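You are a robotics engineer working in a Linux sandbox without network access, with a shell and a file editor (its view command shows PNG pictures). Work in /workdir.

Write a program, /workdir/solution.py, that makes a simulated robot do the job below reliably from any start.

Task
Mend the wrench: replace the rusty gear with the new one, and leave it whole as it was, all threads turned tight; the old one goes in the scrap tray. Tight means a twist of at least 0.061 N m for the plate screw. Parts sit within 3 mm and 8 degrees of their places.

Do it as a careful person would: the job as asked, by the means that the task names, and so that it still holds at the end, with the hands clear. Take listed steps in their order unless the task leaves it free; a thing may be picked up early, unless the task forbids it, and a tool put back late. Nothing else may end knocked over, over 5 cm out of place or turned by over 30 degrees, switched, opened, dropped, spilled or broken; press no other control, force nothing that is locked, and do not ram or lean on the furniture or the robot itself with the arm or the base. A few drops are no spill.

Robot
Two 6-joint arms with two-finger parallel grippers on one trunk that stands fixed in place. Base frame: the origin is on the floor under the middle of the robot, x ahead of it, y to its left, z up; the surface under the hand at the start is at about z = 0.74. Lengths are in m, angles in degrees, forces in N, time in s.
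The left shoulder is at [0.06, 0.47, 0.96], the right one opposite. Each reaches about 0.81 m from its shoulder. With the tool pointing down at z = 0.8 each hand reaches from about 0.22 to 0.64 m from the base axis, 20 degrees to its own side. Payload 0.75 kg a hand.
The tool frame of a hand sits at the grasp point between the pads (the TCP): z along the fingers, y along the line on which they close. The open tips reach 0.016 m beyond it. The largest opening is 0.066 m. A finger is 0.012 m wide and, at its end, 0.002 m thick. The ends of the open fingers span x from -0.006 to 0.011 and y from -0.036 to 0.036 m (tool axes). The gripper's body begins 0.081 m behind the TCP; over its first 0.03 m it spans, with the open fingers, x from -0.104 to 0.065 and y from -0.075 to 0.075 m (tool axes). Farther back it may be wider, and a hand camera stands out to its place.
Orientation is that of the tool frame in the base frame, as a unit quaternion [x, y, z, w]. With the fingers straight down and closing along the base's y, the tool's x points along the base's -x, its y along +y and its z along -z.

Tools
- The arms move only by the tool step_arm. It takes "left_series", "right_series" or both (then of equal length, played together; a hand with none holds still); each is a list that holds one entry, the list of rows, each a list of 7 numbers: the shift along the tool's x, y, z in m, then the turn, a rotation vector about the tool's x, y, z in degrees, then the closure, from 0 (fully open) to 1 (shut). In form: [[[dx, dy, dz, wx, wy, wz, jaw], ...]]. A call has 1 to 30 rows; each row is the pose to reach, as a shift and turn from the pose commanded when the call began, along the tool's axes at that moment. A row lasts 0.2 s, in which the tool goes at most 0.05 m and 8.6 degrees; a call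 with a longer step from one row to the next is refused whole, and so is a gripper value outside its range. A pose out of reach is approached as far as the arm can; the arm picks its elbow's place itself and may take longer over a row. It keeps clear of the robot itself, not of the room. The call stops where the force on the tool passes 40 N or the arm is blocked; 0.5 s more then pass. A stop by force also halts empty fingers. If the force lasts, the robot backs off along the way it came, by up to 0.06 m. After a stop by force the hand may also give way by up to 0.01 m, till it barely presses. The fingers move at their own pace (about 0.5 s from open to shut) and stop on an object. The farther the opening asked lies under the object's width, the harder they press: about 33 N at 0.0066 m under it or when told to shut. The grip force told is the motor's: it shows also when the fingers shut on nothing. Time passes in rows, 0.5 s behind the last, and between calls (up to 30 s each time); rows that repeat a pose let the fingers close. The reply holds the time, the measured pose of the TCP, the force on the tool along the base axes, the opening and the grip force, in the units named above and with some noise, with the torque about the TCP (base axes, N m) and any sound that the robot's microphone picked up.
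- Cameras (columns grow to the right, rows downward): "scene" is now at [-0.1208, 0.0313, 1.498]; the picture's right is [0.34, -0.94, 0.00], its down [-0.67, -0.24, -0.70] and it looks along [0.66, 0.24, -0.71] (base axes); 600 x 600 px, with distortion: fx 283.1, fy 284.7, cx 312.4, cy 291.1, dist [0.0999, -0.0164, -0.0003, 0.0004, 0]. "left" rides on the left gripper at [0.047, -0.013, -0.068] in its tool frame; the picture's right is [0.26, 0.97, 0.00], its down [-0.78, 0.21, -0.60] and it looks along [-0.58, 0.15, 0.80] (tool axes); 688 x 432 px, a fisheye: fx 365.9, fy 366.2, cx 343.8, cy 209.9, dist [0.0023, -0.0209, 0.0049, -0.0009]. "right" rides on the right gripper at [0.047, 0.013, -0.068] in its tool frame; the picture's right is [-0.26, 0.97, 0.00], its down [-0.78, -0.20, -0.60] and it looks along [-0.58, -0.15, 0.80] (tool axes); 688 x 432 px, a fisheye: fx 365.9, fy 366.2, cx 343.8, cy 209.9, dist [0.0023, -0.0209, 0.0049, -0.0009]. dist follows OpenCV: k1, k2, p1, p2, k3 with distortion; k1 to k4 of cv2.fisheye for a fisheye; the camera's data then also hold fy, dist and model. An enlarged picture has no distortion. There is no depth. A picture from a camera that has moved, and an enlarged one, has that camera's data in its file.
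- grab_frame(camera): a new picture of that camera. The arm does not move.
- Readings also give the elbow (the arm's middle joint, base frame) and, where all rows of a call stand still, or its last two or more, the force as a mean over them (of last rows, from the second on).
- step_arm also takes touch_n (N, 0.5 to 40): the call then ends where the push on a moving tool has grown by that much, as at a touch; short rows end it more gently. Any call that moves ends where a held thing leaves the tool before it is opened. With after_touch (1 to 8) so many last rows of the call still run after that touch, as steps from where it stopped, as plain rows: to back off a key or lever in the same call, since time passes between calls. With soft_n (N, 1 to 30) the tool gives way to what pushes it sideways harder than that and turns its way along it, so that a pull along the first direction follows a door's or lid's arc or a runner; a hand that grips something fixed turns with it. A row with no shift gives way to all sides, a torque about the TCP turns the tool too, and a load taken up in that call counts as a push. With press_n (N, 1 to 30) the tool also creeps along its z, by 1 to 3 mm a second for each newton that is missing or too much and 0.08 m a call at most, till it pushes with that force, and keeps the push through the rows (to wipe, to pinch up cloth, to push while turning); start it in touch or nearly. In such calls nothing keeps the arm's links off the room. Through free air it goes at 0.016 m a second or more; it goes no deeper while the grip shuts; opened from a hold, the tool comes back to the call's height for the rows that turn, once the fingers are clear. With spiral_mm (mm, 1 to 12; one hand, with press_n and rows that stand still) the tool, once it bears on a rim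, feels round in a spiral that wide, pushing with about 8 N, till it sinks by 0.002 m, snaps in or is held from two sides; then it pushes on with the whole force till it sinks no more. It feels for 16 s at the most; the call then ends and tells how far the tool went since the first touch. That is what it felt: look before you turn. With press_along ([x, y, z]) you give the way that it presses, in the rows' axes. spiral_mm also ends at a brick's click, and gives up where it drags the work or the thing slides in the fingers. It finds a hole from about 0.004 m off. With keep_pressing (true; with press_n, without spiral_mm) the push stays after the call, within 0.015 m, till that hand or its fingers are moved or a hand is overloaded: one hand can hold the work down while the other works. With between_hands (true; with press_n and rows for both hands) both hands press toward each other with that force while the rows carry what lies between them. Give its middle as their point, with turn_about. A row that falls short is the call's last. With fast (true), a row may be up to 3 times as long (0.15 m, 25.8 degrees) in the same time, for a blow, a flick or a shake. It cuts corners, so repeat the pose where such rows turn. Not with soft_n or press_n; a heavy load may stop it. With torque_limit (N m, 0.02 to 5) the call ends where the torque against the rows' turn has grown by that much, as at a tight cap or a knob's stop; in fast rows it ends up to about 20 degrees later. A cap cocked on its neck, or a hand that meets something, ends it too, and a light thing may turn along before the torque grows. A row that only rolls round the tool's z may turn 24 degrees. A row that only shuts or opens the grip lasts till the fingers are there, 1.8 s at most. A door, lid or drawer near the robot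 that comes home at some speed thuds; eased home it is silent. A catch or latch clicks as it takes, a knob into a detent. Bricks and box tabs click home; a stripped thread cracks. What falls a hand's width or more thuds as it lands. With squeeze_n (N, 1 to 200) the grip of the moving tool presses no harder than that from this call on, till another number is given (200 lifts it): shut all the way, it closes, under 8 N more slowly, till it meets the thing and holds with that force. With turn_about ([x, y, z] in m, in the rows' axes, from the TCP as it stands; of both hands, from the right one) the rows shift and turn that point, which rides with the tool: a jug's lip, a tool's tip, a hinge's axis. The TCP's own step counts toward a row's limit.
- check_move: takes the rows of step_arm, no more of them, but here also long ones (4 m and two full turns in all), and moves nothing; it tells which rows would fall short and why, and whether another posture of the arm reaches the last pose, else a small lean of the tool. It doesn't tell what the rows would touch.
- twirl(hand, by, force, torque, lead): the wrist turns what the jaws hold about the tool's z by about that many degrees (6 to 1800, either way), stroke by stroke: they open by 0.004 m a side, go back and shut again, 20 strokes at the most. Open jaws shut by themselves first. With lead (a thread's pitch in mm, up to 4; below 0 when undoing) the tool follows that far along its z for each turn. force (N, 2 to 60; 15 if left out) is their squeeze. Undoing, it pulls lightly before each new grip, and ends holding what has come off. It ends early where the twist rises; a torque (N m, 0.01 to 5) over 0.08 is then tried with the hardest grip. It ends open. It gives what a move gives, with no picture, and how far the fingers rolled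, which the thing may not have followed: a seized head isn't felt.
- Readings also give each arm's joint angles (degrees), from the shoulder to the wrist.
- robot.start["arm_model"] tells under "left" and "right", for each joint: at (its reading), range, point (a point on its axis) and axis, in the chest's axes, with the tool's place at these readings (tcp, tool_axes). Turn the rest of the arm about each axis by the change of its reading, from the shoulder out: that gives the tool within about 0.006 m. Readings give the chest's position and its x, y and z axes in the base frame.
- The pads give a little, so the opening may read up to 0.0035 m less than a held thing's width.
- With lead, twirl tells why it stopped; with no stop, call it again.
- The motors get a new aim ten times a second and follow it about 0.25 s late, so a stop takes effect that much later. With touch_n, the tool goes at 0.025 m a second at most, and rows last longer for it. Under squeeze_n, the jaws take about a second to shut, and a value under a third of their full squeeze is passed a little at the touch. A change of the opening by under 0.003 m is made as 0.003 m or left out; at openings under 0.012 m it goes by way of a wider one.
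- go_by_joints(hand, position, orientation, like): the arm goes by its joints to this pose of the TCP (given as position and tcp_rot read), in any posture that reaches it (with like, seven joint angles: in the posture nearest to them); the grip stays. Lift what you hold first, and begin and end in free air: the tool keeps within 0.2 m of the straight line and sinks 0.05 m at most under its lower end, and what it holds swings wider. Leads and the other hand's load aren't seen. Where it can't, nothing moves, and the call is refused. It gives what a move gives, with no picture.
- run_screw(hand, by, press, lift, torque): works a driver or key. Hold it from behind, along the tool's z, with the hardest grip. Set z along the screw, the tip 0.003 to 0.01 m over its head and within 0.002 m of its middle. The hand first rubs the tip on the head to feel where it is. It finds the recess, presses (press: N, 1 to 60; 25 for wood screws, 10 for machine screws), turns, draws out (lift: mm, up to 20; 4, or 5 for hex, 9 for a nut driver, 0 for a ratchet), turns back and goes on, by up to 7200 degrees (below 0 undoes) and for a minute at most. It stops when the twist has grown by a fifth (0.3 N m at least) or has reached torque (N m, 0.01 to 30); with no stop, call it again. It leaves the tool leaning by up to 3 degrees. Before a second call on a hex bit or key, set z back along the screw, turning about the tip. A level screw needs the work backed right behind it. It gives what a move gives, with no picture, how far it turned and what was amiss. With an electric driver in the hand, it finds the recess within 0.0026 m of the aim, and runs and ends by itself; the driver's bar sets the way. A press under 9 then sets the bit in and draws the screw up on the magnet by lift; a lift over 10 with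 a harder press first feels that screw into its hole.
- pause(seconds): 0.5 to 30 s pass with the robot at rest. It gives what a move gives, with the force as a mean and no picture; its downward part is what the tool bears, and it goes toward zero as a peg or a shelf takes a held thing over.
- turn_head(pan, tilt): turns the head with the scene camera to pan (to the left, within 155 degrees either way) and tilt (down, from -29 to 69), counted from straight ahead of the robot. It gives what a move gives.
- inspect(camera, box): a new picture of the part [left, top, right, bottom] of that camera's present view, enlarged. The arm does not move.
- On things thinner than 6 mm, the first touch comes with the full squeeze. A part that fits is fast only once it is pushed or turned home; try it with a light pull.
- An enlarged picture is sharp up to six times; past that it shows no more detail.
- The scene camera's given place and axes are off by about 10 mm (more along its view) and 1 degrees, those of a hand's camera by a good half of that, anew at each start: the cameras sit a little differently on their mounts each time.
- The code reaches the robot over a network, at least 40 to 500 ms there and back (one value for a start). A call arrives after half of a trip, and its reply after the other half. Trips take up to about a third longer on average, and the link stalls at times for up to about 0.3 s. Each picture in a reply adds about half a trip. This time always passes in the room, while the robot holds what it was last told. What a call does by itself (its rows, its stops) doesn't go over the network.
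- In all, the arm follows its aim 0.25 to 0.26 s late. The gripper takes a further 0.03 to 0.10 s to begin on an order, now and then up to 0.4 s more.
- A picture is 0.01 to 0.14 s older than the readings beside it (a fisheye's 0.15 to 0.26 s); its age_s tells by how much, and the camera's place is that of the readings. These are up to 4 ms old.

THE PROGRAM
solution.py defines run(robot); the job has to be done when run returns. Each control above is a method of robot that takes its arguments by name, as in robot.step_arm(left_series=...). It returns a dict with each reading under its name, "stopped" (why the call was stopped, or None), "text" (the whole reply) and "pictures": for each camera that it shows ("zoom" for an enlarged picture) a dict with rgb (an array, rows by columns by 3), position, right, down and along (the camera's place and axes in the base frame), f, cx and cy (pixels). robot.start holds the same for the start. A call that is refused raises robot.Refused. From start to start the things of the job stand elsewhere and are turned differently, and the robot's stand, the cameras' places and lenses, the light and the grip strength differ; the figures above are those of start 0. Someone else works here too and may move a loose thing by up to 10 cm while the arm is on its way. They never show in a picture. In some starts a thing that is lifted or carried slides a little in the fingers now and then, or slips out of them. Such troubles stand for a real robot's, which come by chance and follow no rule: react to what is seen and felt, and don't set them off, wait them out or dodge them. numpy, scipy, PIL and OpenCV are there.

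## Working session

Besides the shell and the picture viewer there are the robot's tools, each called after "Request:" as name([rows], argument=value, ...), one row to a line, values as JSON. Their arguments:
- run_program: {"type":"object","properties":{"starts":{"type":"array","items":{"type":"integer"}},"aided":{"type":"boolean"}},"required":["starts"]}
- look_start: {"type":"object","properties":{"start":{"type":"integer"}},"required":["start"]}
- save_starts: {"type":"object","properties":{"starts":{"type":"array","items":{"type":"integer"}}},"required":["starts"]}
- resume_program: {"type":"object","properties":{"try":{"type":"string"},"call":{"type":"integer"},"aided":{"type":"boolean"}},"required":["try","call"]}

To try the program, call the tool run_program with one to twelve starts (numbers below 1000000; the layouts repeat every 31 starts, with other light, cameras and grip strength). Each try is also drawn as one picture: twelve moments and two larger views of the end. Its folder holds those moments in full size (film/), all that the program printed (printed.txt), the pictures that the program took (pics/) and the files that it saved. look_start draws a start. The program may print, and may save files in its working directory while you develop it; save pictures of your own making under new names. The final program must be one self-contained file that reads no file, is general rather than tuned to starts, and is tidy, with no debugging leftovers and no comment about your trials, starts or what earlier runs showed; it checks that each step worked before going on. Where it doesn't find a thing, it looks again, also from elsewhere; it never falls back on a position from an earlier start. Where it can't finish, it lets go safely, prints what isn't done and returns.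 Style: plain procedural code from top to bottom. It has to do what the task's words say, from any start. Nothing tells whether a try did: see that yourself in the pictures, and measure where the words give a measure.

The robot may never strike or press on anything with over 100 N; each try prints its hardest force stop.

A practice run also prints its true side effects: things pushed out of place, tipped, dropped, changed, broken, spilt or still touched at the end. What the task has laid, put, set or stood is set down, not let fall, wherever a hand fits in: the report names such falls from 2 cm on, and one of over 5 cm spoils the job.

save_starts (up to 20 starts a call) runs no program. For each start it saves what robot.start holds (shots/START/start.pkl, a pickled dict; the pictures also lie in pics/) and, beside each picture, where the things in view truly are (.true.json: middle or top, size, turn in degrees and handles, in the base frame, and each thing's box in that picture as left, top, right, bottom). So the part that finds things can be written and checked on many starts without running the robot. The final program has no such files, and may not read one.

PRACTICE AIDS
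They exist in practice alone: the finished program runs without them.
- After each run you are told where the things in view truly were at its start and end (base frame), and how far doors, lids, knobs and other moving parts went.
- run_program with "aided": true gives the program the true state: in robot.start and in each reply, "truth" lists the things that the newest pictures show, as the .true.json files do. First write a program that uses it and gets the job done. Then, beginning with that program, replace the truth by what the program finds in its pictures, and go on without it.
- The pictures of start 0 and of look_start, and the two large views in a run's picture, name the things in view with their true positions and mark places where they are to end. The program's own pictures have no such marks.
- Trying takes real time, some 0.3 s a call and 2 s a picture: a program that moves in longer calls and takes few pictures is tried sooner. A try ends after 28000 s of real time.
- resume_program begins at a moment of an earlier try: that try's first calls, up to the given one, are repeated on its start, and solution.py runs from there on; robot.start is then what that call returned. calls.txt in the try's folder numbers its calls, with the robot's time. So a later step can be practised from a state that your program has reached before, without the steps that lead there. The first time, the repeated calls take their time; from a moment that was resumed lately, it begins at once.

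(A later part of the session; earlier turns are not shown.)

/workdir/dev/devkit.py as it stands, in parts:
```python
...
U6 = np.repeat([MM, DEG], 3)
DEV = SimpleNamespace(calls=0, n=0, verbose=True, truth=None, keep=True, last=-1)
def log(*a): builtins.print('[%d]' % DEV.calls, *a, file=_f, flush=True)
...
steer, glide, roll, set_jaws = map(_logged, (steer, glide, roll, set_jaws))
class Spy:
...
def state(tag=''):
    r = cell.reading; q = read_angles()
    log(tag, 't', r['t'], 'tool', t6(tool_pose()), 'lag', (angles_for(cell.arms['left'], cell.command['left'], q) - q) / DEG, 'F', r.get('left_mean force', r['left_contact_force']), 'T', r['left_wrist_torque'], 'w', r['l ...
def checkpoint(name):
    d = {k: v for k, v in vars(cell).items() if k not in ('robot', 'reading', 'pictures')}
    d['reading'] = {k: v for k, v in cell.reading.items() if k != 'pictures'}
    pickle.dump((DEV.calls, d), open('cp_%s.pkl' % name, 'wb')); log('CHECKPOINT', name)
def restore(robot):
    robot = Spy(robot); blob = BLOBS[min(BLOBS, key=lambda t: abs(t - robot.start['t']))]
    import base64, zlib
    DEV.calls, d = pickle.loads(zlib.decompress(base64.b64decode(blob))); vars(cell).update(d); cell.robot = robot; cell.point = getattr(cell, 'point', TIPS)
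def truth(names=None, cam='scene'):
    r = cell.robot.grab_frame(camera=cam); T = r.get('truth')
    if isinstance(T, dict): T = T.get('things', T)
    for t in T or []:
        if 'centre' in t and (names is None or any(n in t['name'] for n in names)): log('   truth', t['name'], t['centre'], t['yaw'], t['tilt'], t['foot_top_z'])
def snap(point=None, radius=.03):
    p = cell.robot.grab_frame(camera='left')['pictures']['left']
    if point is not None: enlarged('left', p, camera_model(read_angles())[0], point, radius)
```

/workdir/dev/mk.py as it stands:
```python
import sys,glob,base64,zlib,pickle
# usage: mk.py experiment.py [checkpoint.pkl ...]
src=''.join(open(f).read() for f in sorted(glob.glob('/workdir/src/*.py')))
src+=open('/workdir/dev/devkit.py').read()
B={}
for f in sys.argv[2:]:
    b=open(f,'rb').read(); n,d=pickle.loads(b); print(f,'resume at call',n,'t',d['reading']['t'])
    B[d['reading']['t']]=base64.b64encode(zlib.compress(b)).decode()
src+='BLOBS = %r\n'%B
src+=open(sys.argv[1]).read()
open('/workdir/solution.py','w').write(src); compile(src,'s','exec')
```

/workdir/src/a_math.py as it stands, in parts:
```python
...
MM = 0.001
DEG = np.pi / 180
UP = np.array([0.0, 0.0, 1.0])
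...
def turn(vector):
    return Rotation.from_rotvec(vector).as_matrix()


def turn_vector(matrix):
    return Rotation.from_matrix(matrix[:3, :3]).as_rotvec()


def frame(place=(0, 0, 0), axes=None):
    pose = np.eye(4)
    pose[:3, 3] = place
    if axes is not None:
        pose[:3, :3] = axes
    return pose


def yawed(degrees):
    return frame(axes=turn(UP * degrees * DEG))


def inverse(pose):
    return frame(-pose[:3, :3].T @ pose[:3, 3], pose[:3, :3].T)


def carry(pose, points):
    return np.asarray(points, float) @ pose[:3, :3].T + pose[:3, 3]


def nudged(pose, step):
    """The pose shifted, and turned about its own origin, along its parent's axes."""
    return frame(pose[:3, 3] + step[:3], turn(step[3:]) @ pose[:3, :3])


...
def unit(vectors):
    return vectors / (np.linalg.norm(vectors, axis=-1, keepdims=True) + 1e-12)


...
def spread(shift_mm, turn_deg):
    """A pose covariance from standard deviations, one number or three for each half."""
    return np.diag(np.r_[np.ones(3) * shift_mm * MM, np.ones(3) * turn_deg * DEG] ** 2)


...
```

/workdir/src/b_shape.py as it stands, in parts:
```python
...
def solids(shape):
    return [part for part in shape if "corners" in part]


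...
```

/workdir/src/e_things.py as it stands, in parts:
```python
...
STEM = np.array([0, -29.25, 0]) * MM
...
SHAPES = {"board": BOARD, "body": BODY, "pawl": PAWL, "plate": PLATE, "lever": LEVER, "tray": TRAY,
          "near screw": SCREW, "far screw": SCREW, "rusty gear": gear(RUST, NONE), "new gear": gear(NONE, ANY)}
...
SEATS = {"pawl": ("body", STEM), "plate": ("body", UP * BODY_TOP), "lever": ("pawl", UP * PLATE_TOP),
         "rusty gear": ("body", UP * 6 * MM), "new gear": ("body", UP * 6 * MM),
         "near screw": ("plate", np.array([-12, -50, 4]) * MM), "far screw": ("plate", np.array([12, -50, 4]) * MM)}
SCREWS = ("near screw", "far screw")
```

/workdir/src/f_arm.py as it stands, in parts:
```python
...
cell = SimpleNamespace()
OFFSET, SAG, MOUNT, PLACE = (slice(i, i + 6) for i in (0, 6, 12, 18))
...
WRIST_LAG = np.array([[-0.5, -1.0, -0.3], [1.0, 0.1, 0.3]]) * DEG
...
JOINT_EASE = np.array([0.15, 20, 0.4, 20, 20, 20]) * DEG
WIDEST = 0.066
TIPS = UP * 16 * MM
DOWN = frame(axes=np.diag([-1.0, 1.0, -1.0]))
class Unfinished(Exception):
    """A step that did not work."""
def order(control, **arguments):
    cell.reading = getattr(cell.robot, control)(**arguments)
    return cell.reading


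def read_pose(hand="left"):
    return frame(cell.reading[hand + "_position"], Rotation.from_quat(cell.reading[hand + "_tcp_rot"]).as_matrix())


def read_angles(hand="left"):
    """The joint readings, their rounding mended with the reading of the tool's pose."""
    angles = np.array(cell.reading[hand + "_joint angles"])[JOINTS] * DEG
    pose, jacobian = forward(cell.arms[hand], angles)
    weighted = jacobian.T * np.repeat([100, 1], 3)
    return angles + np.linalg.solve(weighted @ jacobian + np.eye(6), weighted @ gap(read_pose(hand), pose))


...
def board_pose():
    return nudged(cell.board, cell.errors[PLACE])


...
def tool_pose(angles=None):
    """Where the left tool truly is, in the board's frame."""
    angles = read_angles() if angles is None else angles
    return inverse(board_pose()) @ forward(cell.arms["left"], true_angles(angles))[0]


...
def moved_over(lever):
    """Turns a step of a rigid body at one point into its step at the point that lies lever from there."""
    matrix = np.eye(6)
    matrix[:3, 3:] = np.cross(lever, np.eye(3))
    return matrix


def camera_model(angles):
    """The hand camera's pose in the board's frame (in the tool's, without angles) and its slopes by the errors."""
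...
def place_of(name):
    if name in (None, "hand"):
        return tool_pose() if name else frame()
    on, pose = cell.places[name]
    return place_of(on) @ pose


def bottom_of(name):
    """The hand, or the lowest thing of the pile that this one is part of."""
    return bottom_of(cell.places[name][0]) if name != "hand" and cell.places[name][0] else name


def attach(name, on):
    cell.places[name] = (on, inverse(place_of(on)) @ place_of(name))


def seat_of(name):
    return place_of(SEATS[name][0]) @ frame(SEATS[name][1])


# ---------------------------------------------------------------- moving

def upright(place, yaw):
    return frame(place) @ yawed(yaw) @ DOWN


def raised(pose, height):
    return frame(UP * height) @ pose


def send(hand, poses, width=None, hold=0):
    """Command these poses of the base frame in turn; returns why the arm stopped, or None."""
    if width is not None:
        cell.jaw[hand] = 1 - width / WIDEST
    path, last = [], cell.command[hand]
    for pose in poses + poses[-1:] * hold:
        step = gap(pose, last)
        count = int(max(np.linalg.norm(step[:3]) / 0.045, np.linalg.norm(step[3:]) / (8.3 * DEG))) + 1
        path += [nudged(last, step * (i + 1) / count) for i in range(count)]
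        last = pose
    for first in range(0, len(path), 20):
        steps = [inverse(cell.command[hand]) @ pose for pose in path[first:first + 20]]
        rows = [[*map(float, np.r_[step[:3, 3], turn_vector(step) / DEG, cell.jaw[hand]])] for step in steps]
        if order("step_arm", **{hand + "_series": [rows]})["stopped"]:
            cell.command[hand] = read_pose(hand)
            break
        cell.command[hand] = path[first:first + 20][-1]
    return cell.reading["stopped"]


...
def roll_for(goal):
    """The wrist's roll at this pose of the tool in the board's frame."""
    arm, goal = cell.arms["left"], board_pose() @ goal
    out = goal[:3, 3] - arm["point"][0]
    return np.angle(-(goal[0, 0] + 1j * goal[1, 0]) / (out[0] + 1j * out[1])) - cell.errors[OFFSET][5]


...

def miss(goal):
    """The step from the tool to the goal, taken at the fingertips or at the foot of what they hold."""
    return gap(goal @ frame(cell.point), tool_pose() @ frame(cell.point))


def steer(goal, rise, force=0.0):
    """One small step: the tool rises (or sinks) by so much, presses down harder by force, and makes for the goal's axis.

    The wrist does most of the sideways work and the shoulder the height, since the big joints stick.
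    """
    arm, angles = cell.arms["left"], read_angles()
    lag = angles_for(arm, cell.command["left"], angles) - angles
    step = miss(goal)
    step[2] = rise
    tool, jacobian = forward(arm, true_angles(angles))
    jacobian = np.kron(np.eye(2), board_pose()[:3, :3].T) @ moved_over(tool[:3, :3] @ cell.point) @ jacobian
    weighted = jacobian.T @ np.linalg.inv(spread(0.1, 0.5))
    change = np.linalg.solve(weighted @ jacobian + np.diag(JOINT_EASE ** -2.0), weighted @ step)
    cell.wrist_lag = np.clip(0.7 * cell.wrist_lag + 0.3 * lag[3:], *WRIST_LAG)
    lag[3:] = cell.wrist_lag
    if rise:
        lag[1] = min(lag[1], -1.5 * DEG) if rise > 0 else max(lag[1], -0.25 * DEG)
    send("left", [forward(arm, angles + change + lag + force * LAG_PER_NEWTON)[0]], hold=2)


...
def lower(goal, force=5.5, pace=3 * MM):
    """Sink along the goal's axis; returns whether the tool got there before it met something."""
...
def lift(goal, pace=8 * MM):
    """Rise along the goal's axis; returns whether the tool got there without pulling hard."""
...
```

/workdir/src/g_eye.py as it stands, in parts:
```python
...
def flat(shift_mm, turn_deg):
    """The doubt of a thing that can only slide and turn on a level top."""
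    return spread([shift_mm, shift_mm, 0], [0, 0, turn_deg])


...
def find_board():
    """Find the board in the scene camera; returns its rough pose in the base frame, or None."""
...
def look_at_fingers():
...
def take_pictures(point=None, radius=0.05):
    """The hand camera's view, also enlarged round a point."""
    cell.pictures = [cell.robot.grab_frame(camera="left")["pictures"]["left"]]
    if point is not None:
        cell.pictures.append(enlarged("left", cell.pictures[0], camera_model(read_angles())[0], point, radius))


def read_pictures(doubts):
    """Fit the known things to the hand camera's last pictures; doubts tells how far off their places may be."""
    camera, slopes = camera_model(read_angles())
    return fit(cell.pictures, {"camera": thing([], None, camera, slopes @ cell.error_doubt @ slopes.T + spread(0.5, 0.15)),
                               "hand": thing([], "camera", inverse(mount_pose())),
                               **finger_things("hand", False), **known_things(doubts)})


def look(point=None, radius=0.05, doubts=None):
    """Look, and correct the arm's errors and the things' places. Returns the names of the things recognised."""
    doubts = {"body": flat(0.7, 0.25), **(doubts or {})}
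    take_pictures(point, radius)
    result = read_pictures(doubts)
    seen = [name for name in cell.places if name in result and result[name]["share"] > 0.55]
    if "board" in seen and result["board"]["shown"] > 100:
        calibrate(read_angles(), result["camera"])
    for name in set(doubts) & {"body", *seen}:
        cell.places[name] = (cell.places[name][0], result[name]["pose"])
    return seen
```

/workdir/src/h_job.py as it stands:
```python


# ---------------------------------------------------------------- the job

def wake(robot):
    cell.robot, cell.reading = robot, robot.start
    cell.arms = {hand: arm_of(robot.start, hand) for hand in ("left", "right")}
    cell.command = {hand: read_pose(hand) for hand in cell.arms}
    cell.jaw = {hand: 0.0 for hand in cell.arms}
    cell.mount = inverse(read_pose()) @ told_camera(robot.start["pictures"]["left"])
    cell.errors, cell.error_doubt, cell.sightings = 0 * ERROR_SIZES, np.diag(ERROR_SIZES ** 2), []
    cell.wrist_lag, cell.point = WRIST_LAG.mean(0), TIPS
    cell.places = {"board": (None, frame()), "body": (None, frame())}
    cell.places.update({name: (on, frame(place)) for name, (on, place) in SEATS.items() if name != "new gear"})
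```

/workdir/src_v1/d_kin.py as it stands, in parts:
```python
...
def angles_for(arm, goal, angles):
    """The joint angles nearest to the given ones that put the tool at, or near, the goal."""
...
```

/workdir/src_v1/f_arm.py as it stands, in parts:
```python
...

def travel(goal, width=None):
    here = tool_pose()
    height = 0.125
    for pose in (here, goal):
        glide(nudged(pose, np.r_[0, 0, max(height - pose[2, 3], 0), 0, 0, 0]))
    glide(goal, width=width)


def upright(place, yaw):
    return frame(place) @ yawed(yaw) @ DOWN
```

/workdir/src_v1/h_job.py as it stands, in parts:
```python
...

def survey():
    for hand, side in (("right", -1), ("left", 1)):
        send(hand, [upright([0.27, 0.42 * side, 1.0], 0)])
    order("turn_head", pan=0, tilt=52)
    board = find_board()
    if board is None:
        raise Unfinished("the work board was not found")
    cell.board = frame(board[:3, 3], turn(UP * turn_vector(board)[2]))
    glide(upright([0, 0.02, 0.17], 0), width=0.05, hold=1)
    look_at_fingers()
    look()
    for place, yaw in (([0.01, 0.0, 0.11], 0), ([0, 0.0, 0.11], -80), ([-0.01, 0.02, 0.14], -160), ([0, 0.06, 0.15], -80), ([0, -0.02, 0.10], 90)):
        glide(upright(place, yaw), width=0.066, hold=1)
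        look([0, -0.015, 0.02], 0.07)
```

View /workdir/pics/m1.png

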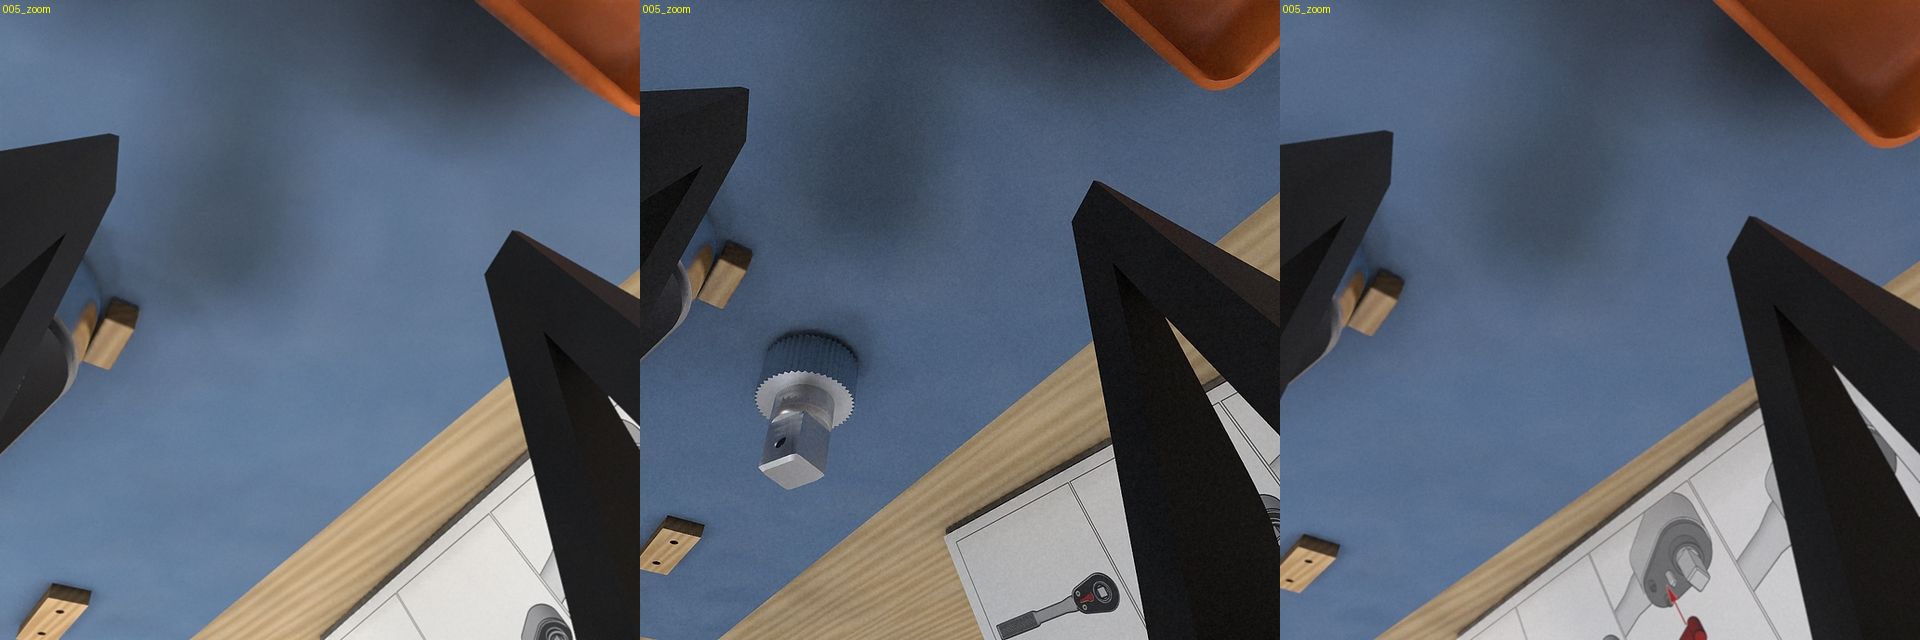

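View /workdir/pics/m.png

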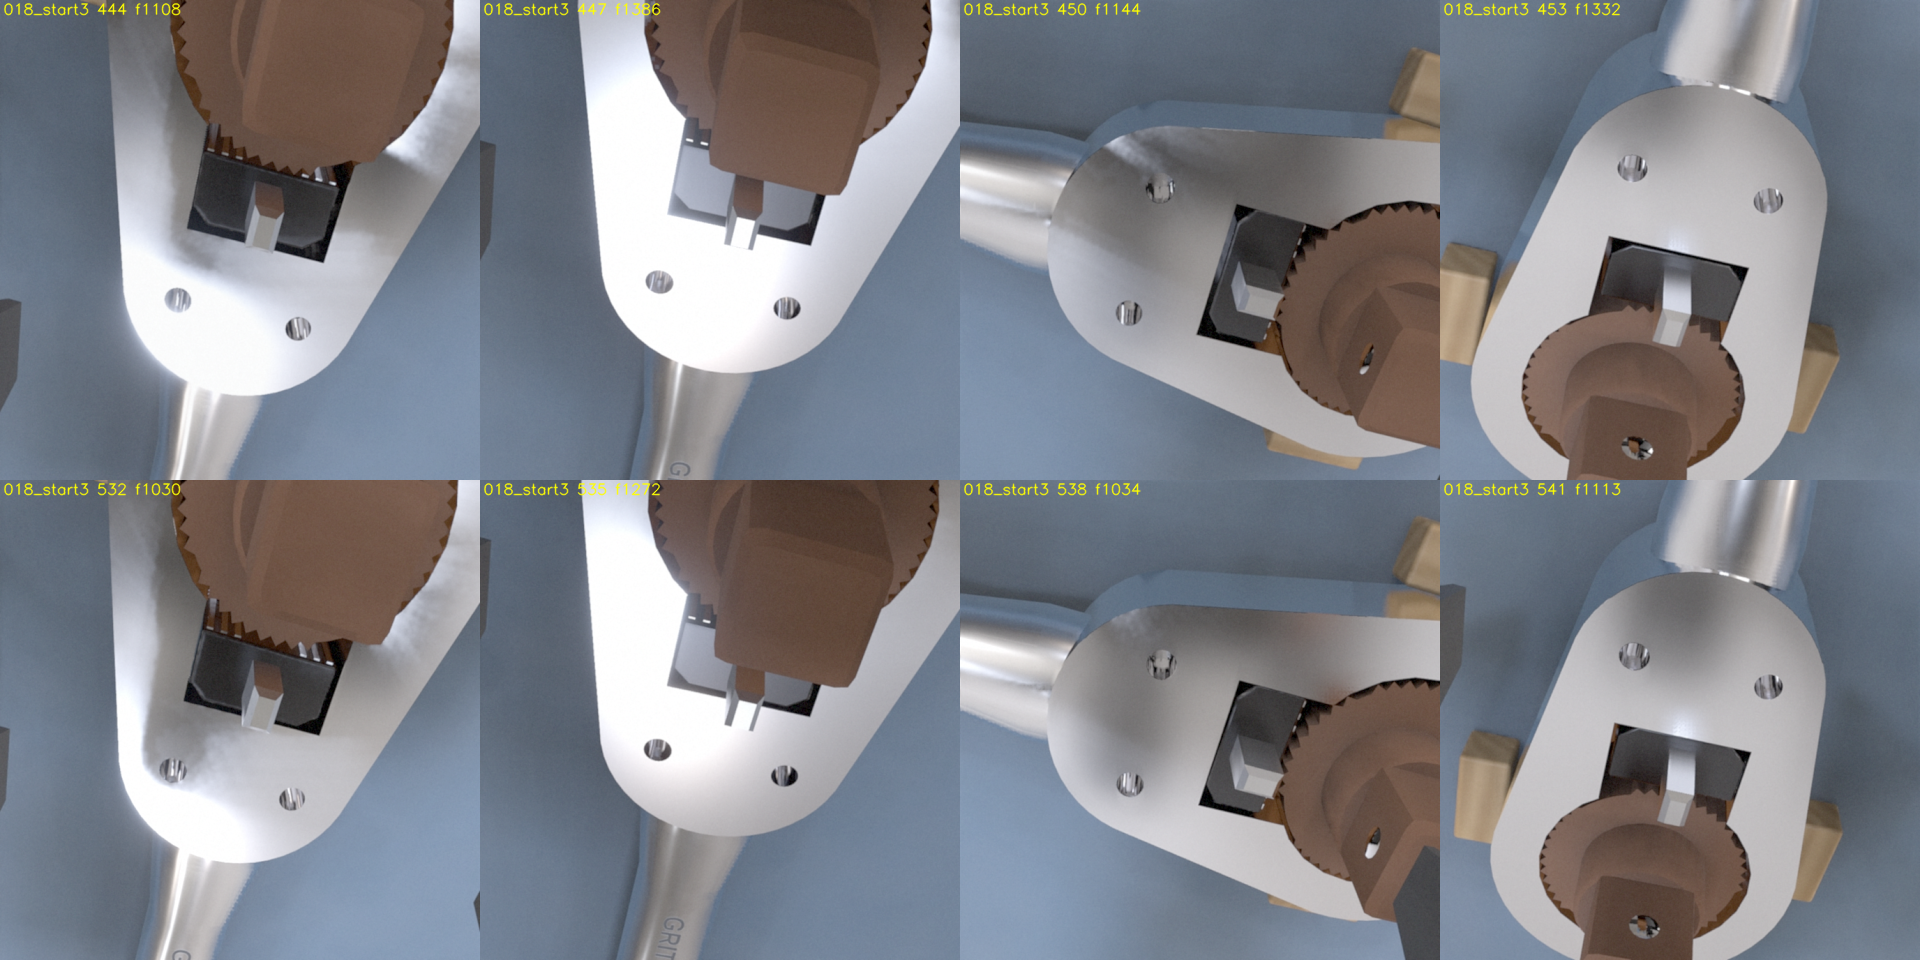

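```bash
cd /workdir && python3 - <<'E'
import re
p='src/d_kin.py'; s=open(p).read()
s=s.rstrip('\n')+'''


def overreach(arm, goal):
    """How far the wrist lies beyond easy reach, with the tool at the goal."""
    shoulder, elbow, wrist = arm["point"][[1, 2, 4]]
    reach = 0.978 * (np.linalg.norm(elbow - shoulder) + np.linalg.norm(wrist - elbow))
    return np.linalg.norm(carry(goal @ inverse(arm["tool"]), wrist) - shoulder) - reach
'''
open(p,'w').write(s)
p='src/f_arm.py'; s=open(p).read()
s=s.replace('''    return nudged(cell.board, cell.errors[PLACE])
''','''    return nudged(cell.board, cell.errors[PLACE]) @ frame(-cell.trim)
''')
s=s.replace('''def seat_of(name):
    return place_of(SEATS[name][0]) @ frame(SEATS[name][1])
''','''def seat_of(name):
    return place_of(SEATS[name][0]) @ frame(SEATS[name][1])


def held():
    return next((name for name, (on, _) in cell.places.items() if on == "hand"), None)


def corners_of(name):
    return np.vstack([part["corners"] for part in solids(SHAPES[name])])


def working_point():
    """The foot of what the fingers hold, or else their tips, in the tool's frame."""
    return cell.places[held()][1][:3, 3] if held() else TIPS
''')
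s=s.replace('frame(cell.point)','frame(working_point())').replace('@ cell.point','@ working_point()')
s=s.replace('''def send(hand''','''def leaned(goal, axis=None):
    """The goal, leaned about the fingertips as far as the arm's reach demands: outward, or about the axis."""
    arm, tips = cell.arms["left"], frame(carry(goal, TIPS))
    outward = np.cross(tips[:3, 3] - carry(inverse(board_pose()), arm["point"][1]), UP)
    axis = unit(outward if axis is None else axis * np.sign(axis @ outward))
    for angle in np.arange(0, 40, 0.25) * DEG:
        pose = tips @ frame(axes=turn(axis * angle)) @ inverse(tips) @ goal
        if overreach(arm, board_pose() @ pose) < 0:
            break
    return pose


def send(hand''')
s=s.replace('''def miss(goal):
    """The step from the tool to the goal, taken at the fingertips or at the foot of what they hold."""''','''def travel(goal, width=None):
    """Go to the goal, passing over all that stands on the board."""
    load = [carry(inverse(tool_pose()) @ place_of(n), corners_of(n)) for n in cell.places if bottom_of(n) == "hand"]
    start = tool_pose()
    lacking = [CLEAR - carry(pose, np.vstack([TIPS, *load]))[:, 2].min() for pose in (start, goal)]
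    if lacking[0] > 4 * MM:
        glide(leaned(raised(start, lacking[0])))
    if lacking[1] > 4 * MM:
        glide(leaned(raised(goal, lacking[1])), width)
    glide(leaned(goal), width)


def miss(goal):
    """The step from the tool to the goal, taken at the working point."""''')
s=s.replace('WIDEST = 0.066\n','WIDEST, CLEAR = 66 * MM, 75 * MM\n')
open(p,'w').write(s)
p='src/g_eye.py'; s=open(p).read()
s=s.replace('''    take_pictures(point, radius)
    result = read_pictures(doubts)''','''    cell.trim = np.zeros(3)
    take_pictures(point, radius)
    result = read_pictures(doubts)''')
s=s.replace('''    for name in set(doubts) & {"body", *seen}:''','''    if point is not None:
        cell.trim = carry(result["camera"]["pose"] @ inverse(camera_model(read_angles())[0]), point) - point
    for name in set(doubts) & {"body", *seen}:''')
open(p,'w').write(s)
p='src/h_job.py'; s=open(p).read()
s=s.replace("cell.wrist_lag, cell.point = WRIST_LAG.mean(0), TIPS","cell.wrist_lag, cell.trim = WRIST_LAG.mean(0), np.zeros(3)")
s+='''

def survey():
    for hand, side in (("right", -1), ("left", 1)):
        send(hand, [upright([0.27, 0.42 * side, 1.0], 0)])
    order("turn_head", pan=0, tilt=52)
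    board = find_board()
    if board is None:
        raise Unfinished("the work board was not found")
    cell.board = frame(board[:3, 3], turn(UP * turn_vector(board)[2]))
    glide(upright([0, 0.09, 0.16], -90), 50 * MM)
    look_at_fingers()
    set_jaws(WIDEST)
    look()
    for place, yaw in (([-0.02, 0.09, 0.14], -170), ([0, 0.01, 0.11], -90), ([-0.02, 0, 0.11], 0), ([0, -0.03, 0.095], 90)):
        glide(leaned(upright(place, yaw)))
        look([0, -0.015, 0.02], 0.07)
'''
open(p,'w').write(s)
p='dev/devkit.py'; s=open(p).read()
s=s.replace("; cell.point = getattr(cell, 'point', TIPS)","")
s=s.replace("""    log(tag, 't', r['t'],""","""    DEV.rec.append((DEV.calls, tag.split()[0] if tag else '', q, angles_for(cell.arms['left'], cell.command['left'], q) - q, r.get('left_mean force', r['left_contact_force']), r['left_wrist_torque'], r['stopped'], held()))
    if len(DEV.rec) % 10 == 0: pickle.dump(DEV.rec, open('rec.pkl', 'wb'))
    log(tag, 't', r['t'],""").replace("last=-1)","last=-1, rec=[])")
open(p,'w').write(s)
E
cat > dev/x11.py <<'E'
def true_xy(T,name):
    g=lambda nm:[t for t in T if t['name']==nm and 'centre' in t][0]
    return np.array(g(name)['centre'][:2])-[g('wrench body')['centre'][0],.088]
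def get_truth():
    T=cell.robot.grab_frame(camera='scene')['truth']
    return T.get('things',T) if isinstance(T,dict) else T
def gripdoubt(name):
    M=moved_over(cell.places[name][1][:3,3]-TIPS); return M@spread([1,.2,1],[.4,2,1])@M.T
def run(robot):
    wake(Spy(robot)); survey(); log('errors',cell.errors[:12]/DEG)
    T=get_truth(); T0=robot.start['truth']; T=list(T)+list(T0.get('things',T0) if isinstance(T0,dict) else T0)
    G=true_xy(T,'gear'); Tr=true_xy(T,'scrap tray'); log('gear',G/MM,'tray',Tr/MM); truth()
    # lever
    grip=lambda: place_of('lever')@upright([0,0,.0185],90)@frame([-.002,0,0])
    look(STEM+UP*.04,.045,{'lever':flat(.7,3),'plate':flat(.3,.3),'rusty gear':flat(.3,3)})
    glide(leaned(raised(grip(),.025)),.024)
    lower(grip()); set_jaws(0); attach('lever','hand')
    g=tool_pose(); lift(raised(g,.02))
    look(STEM+UP*.05,.045,{'lever':gripdoubt('lever'),'pawl':flat(.5,1)})
    spot=max([np.array(p) for p in ([0,.1],[-.08,0],[-.08,-.06],[.02,.12])],key=lambda p:min(np.linalg.norm(p-G),.1))
    P=frame([*spot,0])@yawed(-90); at=lambda:P@inverse(cell.places['lever'][1])
    travel(raised(at(),.02)); look(P[:3,3]+UP*.02,.045,{'lever':gripdoubt('lever')})
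    lower(raised(at(),-.002)); cell.places['lever']=(None,P); set_jaws(.03); lift(raised(tool_pose(),.02))
    travel(upright([*spot,.09],0),.066); look(P[:3,3],.05,{'lever':flat(2,4)})
    # gear and tray
    for yaw in (0,-130,100):
        travel(upright([*G,.1],yaw)@frame([.015,0,0])); look(np.r_[G,.03],.05)
    travel(upright([*Tr,.13],0)); look(np.r_[Tr,.01],.1); truth()
    checkpoint('lever')
    name='far screw'
    def views(yaws):
        for yaw in yaws:
            travel(upright([0,-.05,.088],yaw),.066); look(np.array([0,-.045,.035]),.035,{n:spread([.2,.2,1.5],0) for n in SCREWS})
    views((-90,0,90))
    s=place_of(name)[:3,3]
    yaw=160-roll_for(upright(s,0))/DEG
    at=lambda z: leaned(upright([s[0],s[1],z*MM],yaw)@frame([-.0015,0,0]))
    glide(at(72),width=.016); lower(at(49.7))
    def centre(z=49.7):
        for i in range(4):
            m=miss(at(z))
            if np.hypot(*m[:2])<.8*MM and abs(m[2])<.7*MM: break
            steer(at(z),m[2] if abs(m[2])>.7*MM else 0)
    def rollto(a): roll(read_angles()[5]/DEG-a,.016)
    # undo from the other end of the range
    yaw-=320; rollto(-160); centre(); set_jaws(0)
    for lim in (.03,.05,.07,.09,.12,.16):
        log('UNDO LIMIT',lim); st=roll(-40,0,torque_limit=lim); truth(['screw'],'left')
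        if not st: break
    rollto(-160); centre(); roll(-320,0); truth(['screw'],'left')
    yaw+=320
    for i in range(3):
        rollto(160); centre(); set_jaws(0); log('LIMIT .04'); st=roll(320,0,torque_limit=.04); truth(['screw'],'left')
        if st: break
    for lim in (.06,.08,.1,.13,.17):
        rollto(160); centre(); set_jaws(0); log('LIMIT',lim); st=roll(120,0,torque_limit=lim); truth(['screw'],'left')
    rollto(160); centre(); set_jaws(0)
    try: order('step_arm',left_series=[[[0,0,0,0,0,t,1] for t in (0,64,128,192,192)]],fast=True); cell.command['left']=cell.command['left']@yawed(192); state('fast')
    except Exception as e: log(e)
    truth(['screw'],'left')
    yaw-=160; rollto(0); centre()
    for tq in (.07,.09,.12):
        order('twirl',hand='left',by=60,force=60,torque=tq); cell.command['left']=read_pose(); state('twirl'); truth(['screw'],'left')
    set_jaws(.02); lift(raised(tool_pose(),.03)); views((0,))
    lower(leaned(upright([0,-.05,.07],0))); truth()
    pickle.dump(DEV.rec, open('rec.pkl', 'wb'))
E
python3 dev/mk.py dev/x11.py
```

```text
(no output)
```

Request:
run_program(starts=[0,6], aided=true)

```text
start 0: the program ran to its end; ended at 313 s after 191 calls; force stops 1, the hardest at 40 N; side effects: none; picture: runs/021_start0/film.png
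truly, at the start (base frame, m): gear middle [0.333, 0.223, 0.779], turned 147.0 degrees; ratchet cover plate middle [0.415, 0.07, 0.786], turned -90.0 degrees; plate screw middle [0.403, 0.038, 0.78], turned -90.0 degrees; plate screw middle [0.427, 0.038, 0.78], turned -90.0 degrees; red reversing lever middle [0.415, 0.05, 0.791], turned -90.0 degrees; rusty gear middle [0.415, 0.088, 0.785], turned -90.0 degrees; scrap tray top [0.49, 0.303, 0.756], turned -90.0 degrees; wrench body middle [0.415, -0.031, 0.766], turned -90.0 degrees; yellow t-handle hex key middle [0.47, -0.277, 0.811], turned -90.0 degrees; blue work board middle [0.45, 0.018, 0.767], turned -90.0 degrees; scrap tray middle [0.49, 0.303, 0.766], turned -90.0 degrees
truly, at the end (base frame, m): ratchet pawl middle [0.417, 0.057, 0.776], turned -90.0 degrees; gear middle [0.334, 0.222, 0.779], turned 147.0 degrees; ratchet cover plate middle [0.417, 0.068, 0.786], turned -90.0 degrees; plate screw middle [0.405, 0.036, 0.78], turned -84.0 degrees; plate screw middle [0.429, 0.036, 0.78], turned -107.0 degrees; red reversing lever middle [0.325, 0.087, 0.758], turned -179.0 degrees; rusty gear middle [0.416, 0.087, 0.785], turned -90.0 degrees; scrap tray top [0.491, 0.302, 0.756], turned -90.0 degrees; wrench body middle [0.417, -0.033, 0.766], turned -90.0 degrees; blue work board middle [0.451, 0.017, 0.767], turned -90.0 degrees; scrap tray middle [0.491, 0.302, 0.766], turned -90.0 degrees; yellow t-handle hex key middle [0.471, -0.278, 0.811], turned -90.0 degrees; wrench leaflet middle [0.773, 0.076, 0.873], turned -82.0 degrees

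start 6: the program ran to its end; ended at 304 s after 189 calls; force stops 2, the hardest at 40 N; side effects: none; picture: runs/021_start6/film.png
truly, at the start (base frame, m): gear middle [0.543, 0.065, 0.779], turned -179.0 degrees; ratchet cover plate middle [0.465, 0.07, 0.786], turned -90.0 degrees; plate screw middle [0.453, 0.038, 0.78], turned -90.0 degrees; plate screw middle [0.477, 0.038, 0.78], turned -90.0 degrees; red reversing lever middle [0.465, 0.05, 0.791], turned -90.0 degrees; rusty gear middle [0.465, 0.088, 0.785], turned -90.0 degrees; scrap tray top [0.54, 0.303, 0.756], turned -90.0 degrees; wrench body middle [0.465, -0.031, 0.766], turned -90.0 degrees; scrap tray middle [0.54, 0.303, 0.766], turned -90.0 degrees; blue work board middle [0.5, 0.018, 0.767], turned -90.0 degrees; yellow t-handle hex key middle [0.52, -0.277, 0.811], turned -90.0 degrees
truly, at the end (base frame, m): ratchet pawl middle [0.464, 0.06, 0.776], turned -90.0 degrees; gear middle [0.543, 0.065, 0.779], turned -179.0 degrees; ratchet cover plate middle [0.464, 0.071, 0.786], turned -90.0 degrees; plate screw middle [0.452, 0.039, 0.78], turned -90.0 degrees; plate screw middle [0.476, 0.039, 0.78], turned -102.0 degrees; red reversing lever middle [0.455, 0.188, 0.758], turned 180.0 degrees; rusty gear middle [0.464, 0.089, 0.785], turned -90.0 degrees; scrap tray top [0.54, 0.303, 0.756], turned -90.0 degrees; wrench body middle [0.464, -0.03, 0.766], turned -90.0 degrees; blue work board middle [0.5, 0.018, 0.767], turned -90.0 degrees; scrap tray middle [0.54, 0.303, 0.766], turned -90.0 degrees; wrench leaflet middle [0.775, -0.034, 0.873], turned -91.0 degrees; yellow t-handle hex key middle [0.52, -0.277, 0.811], turned -90.0 degrees
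```

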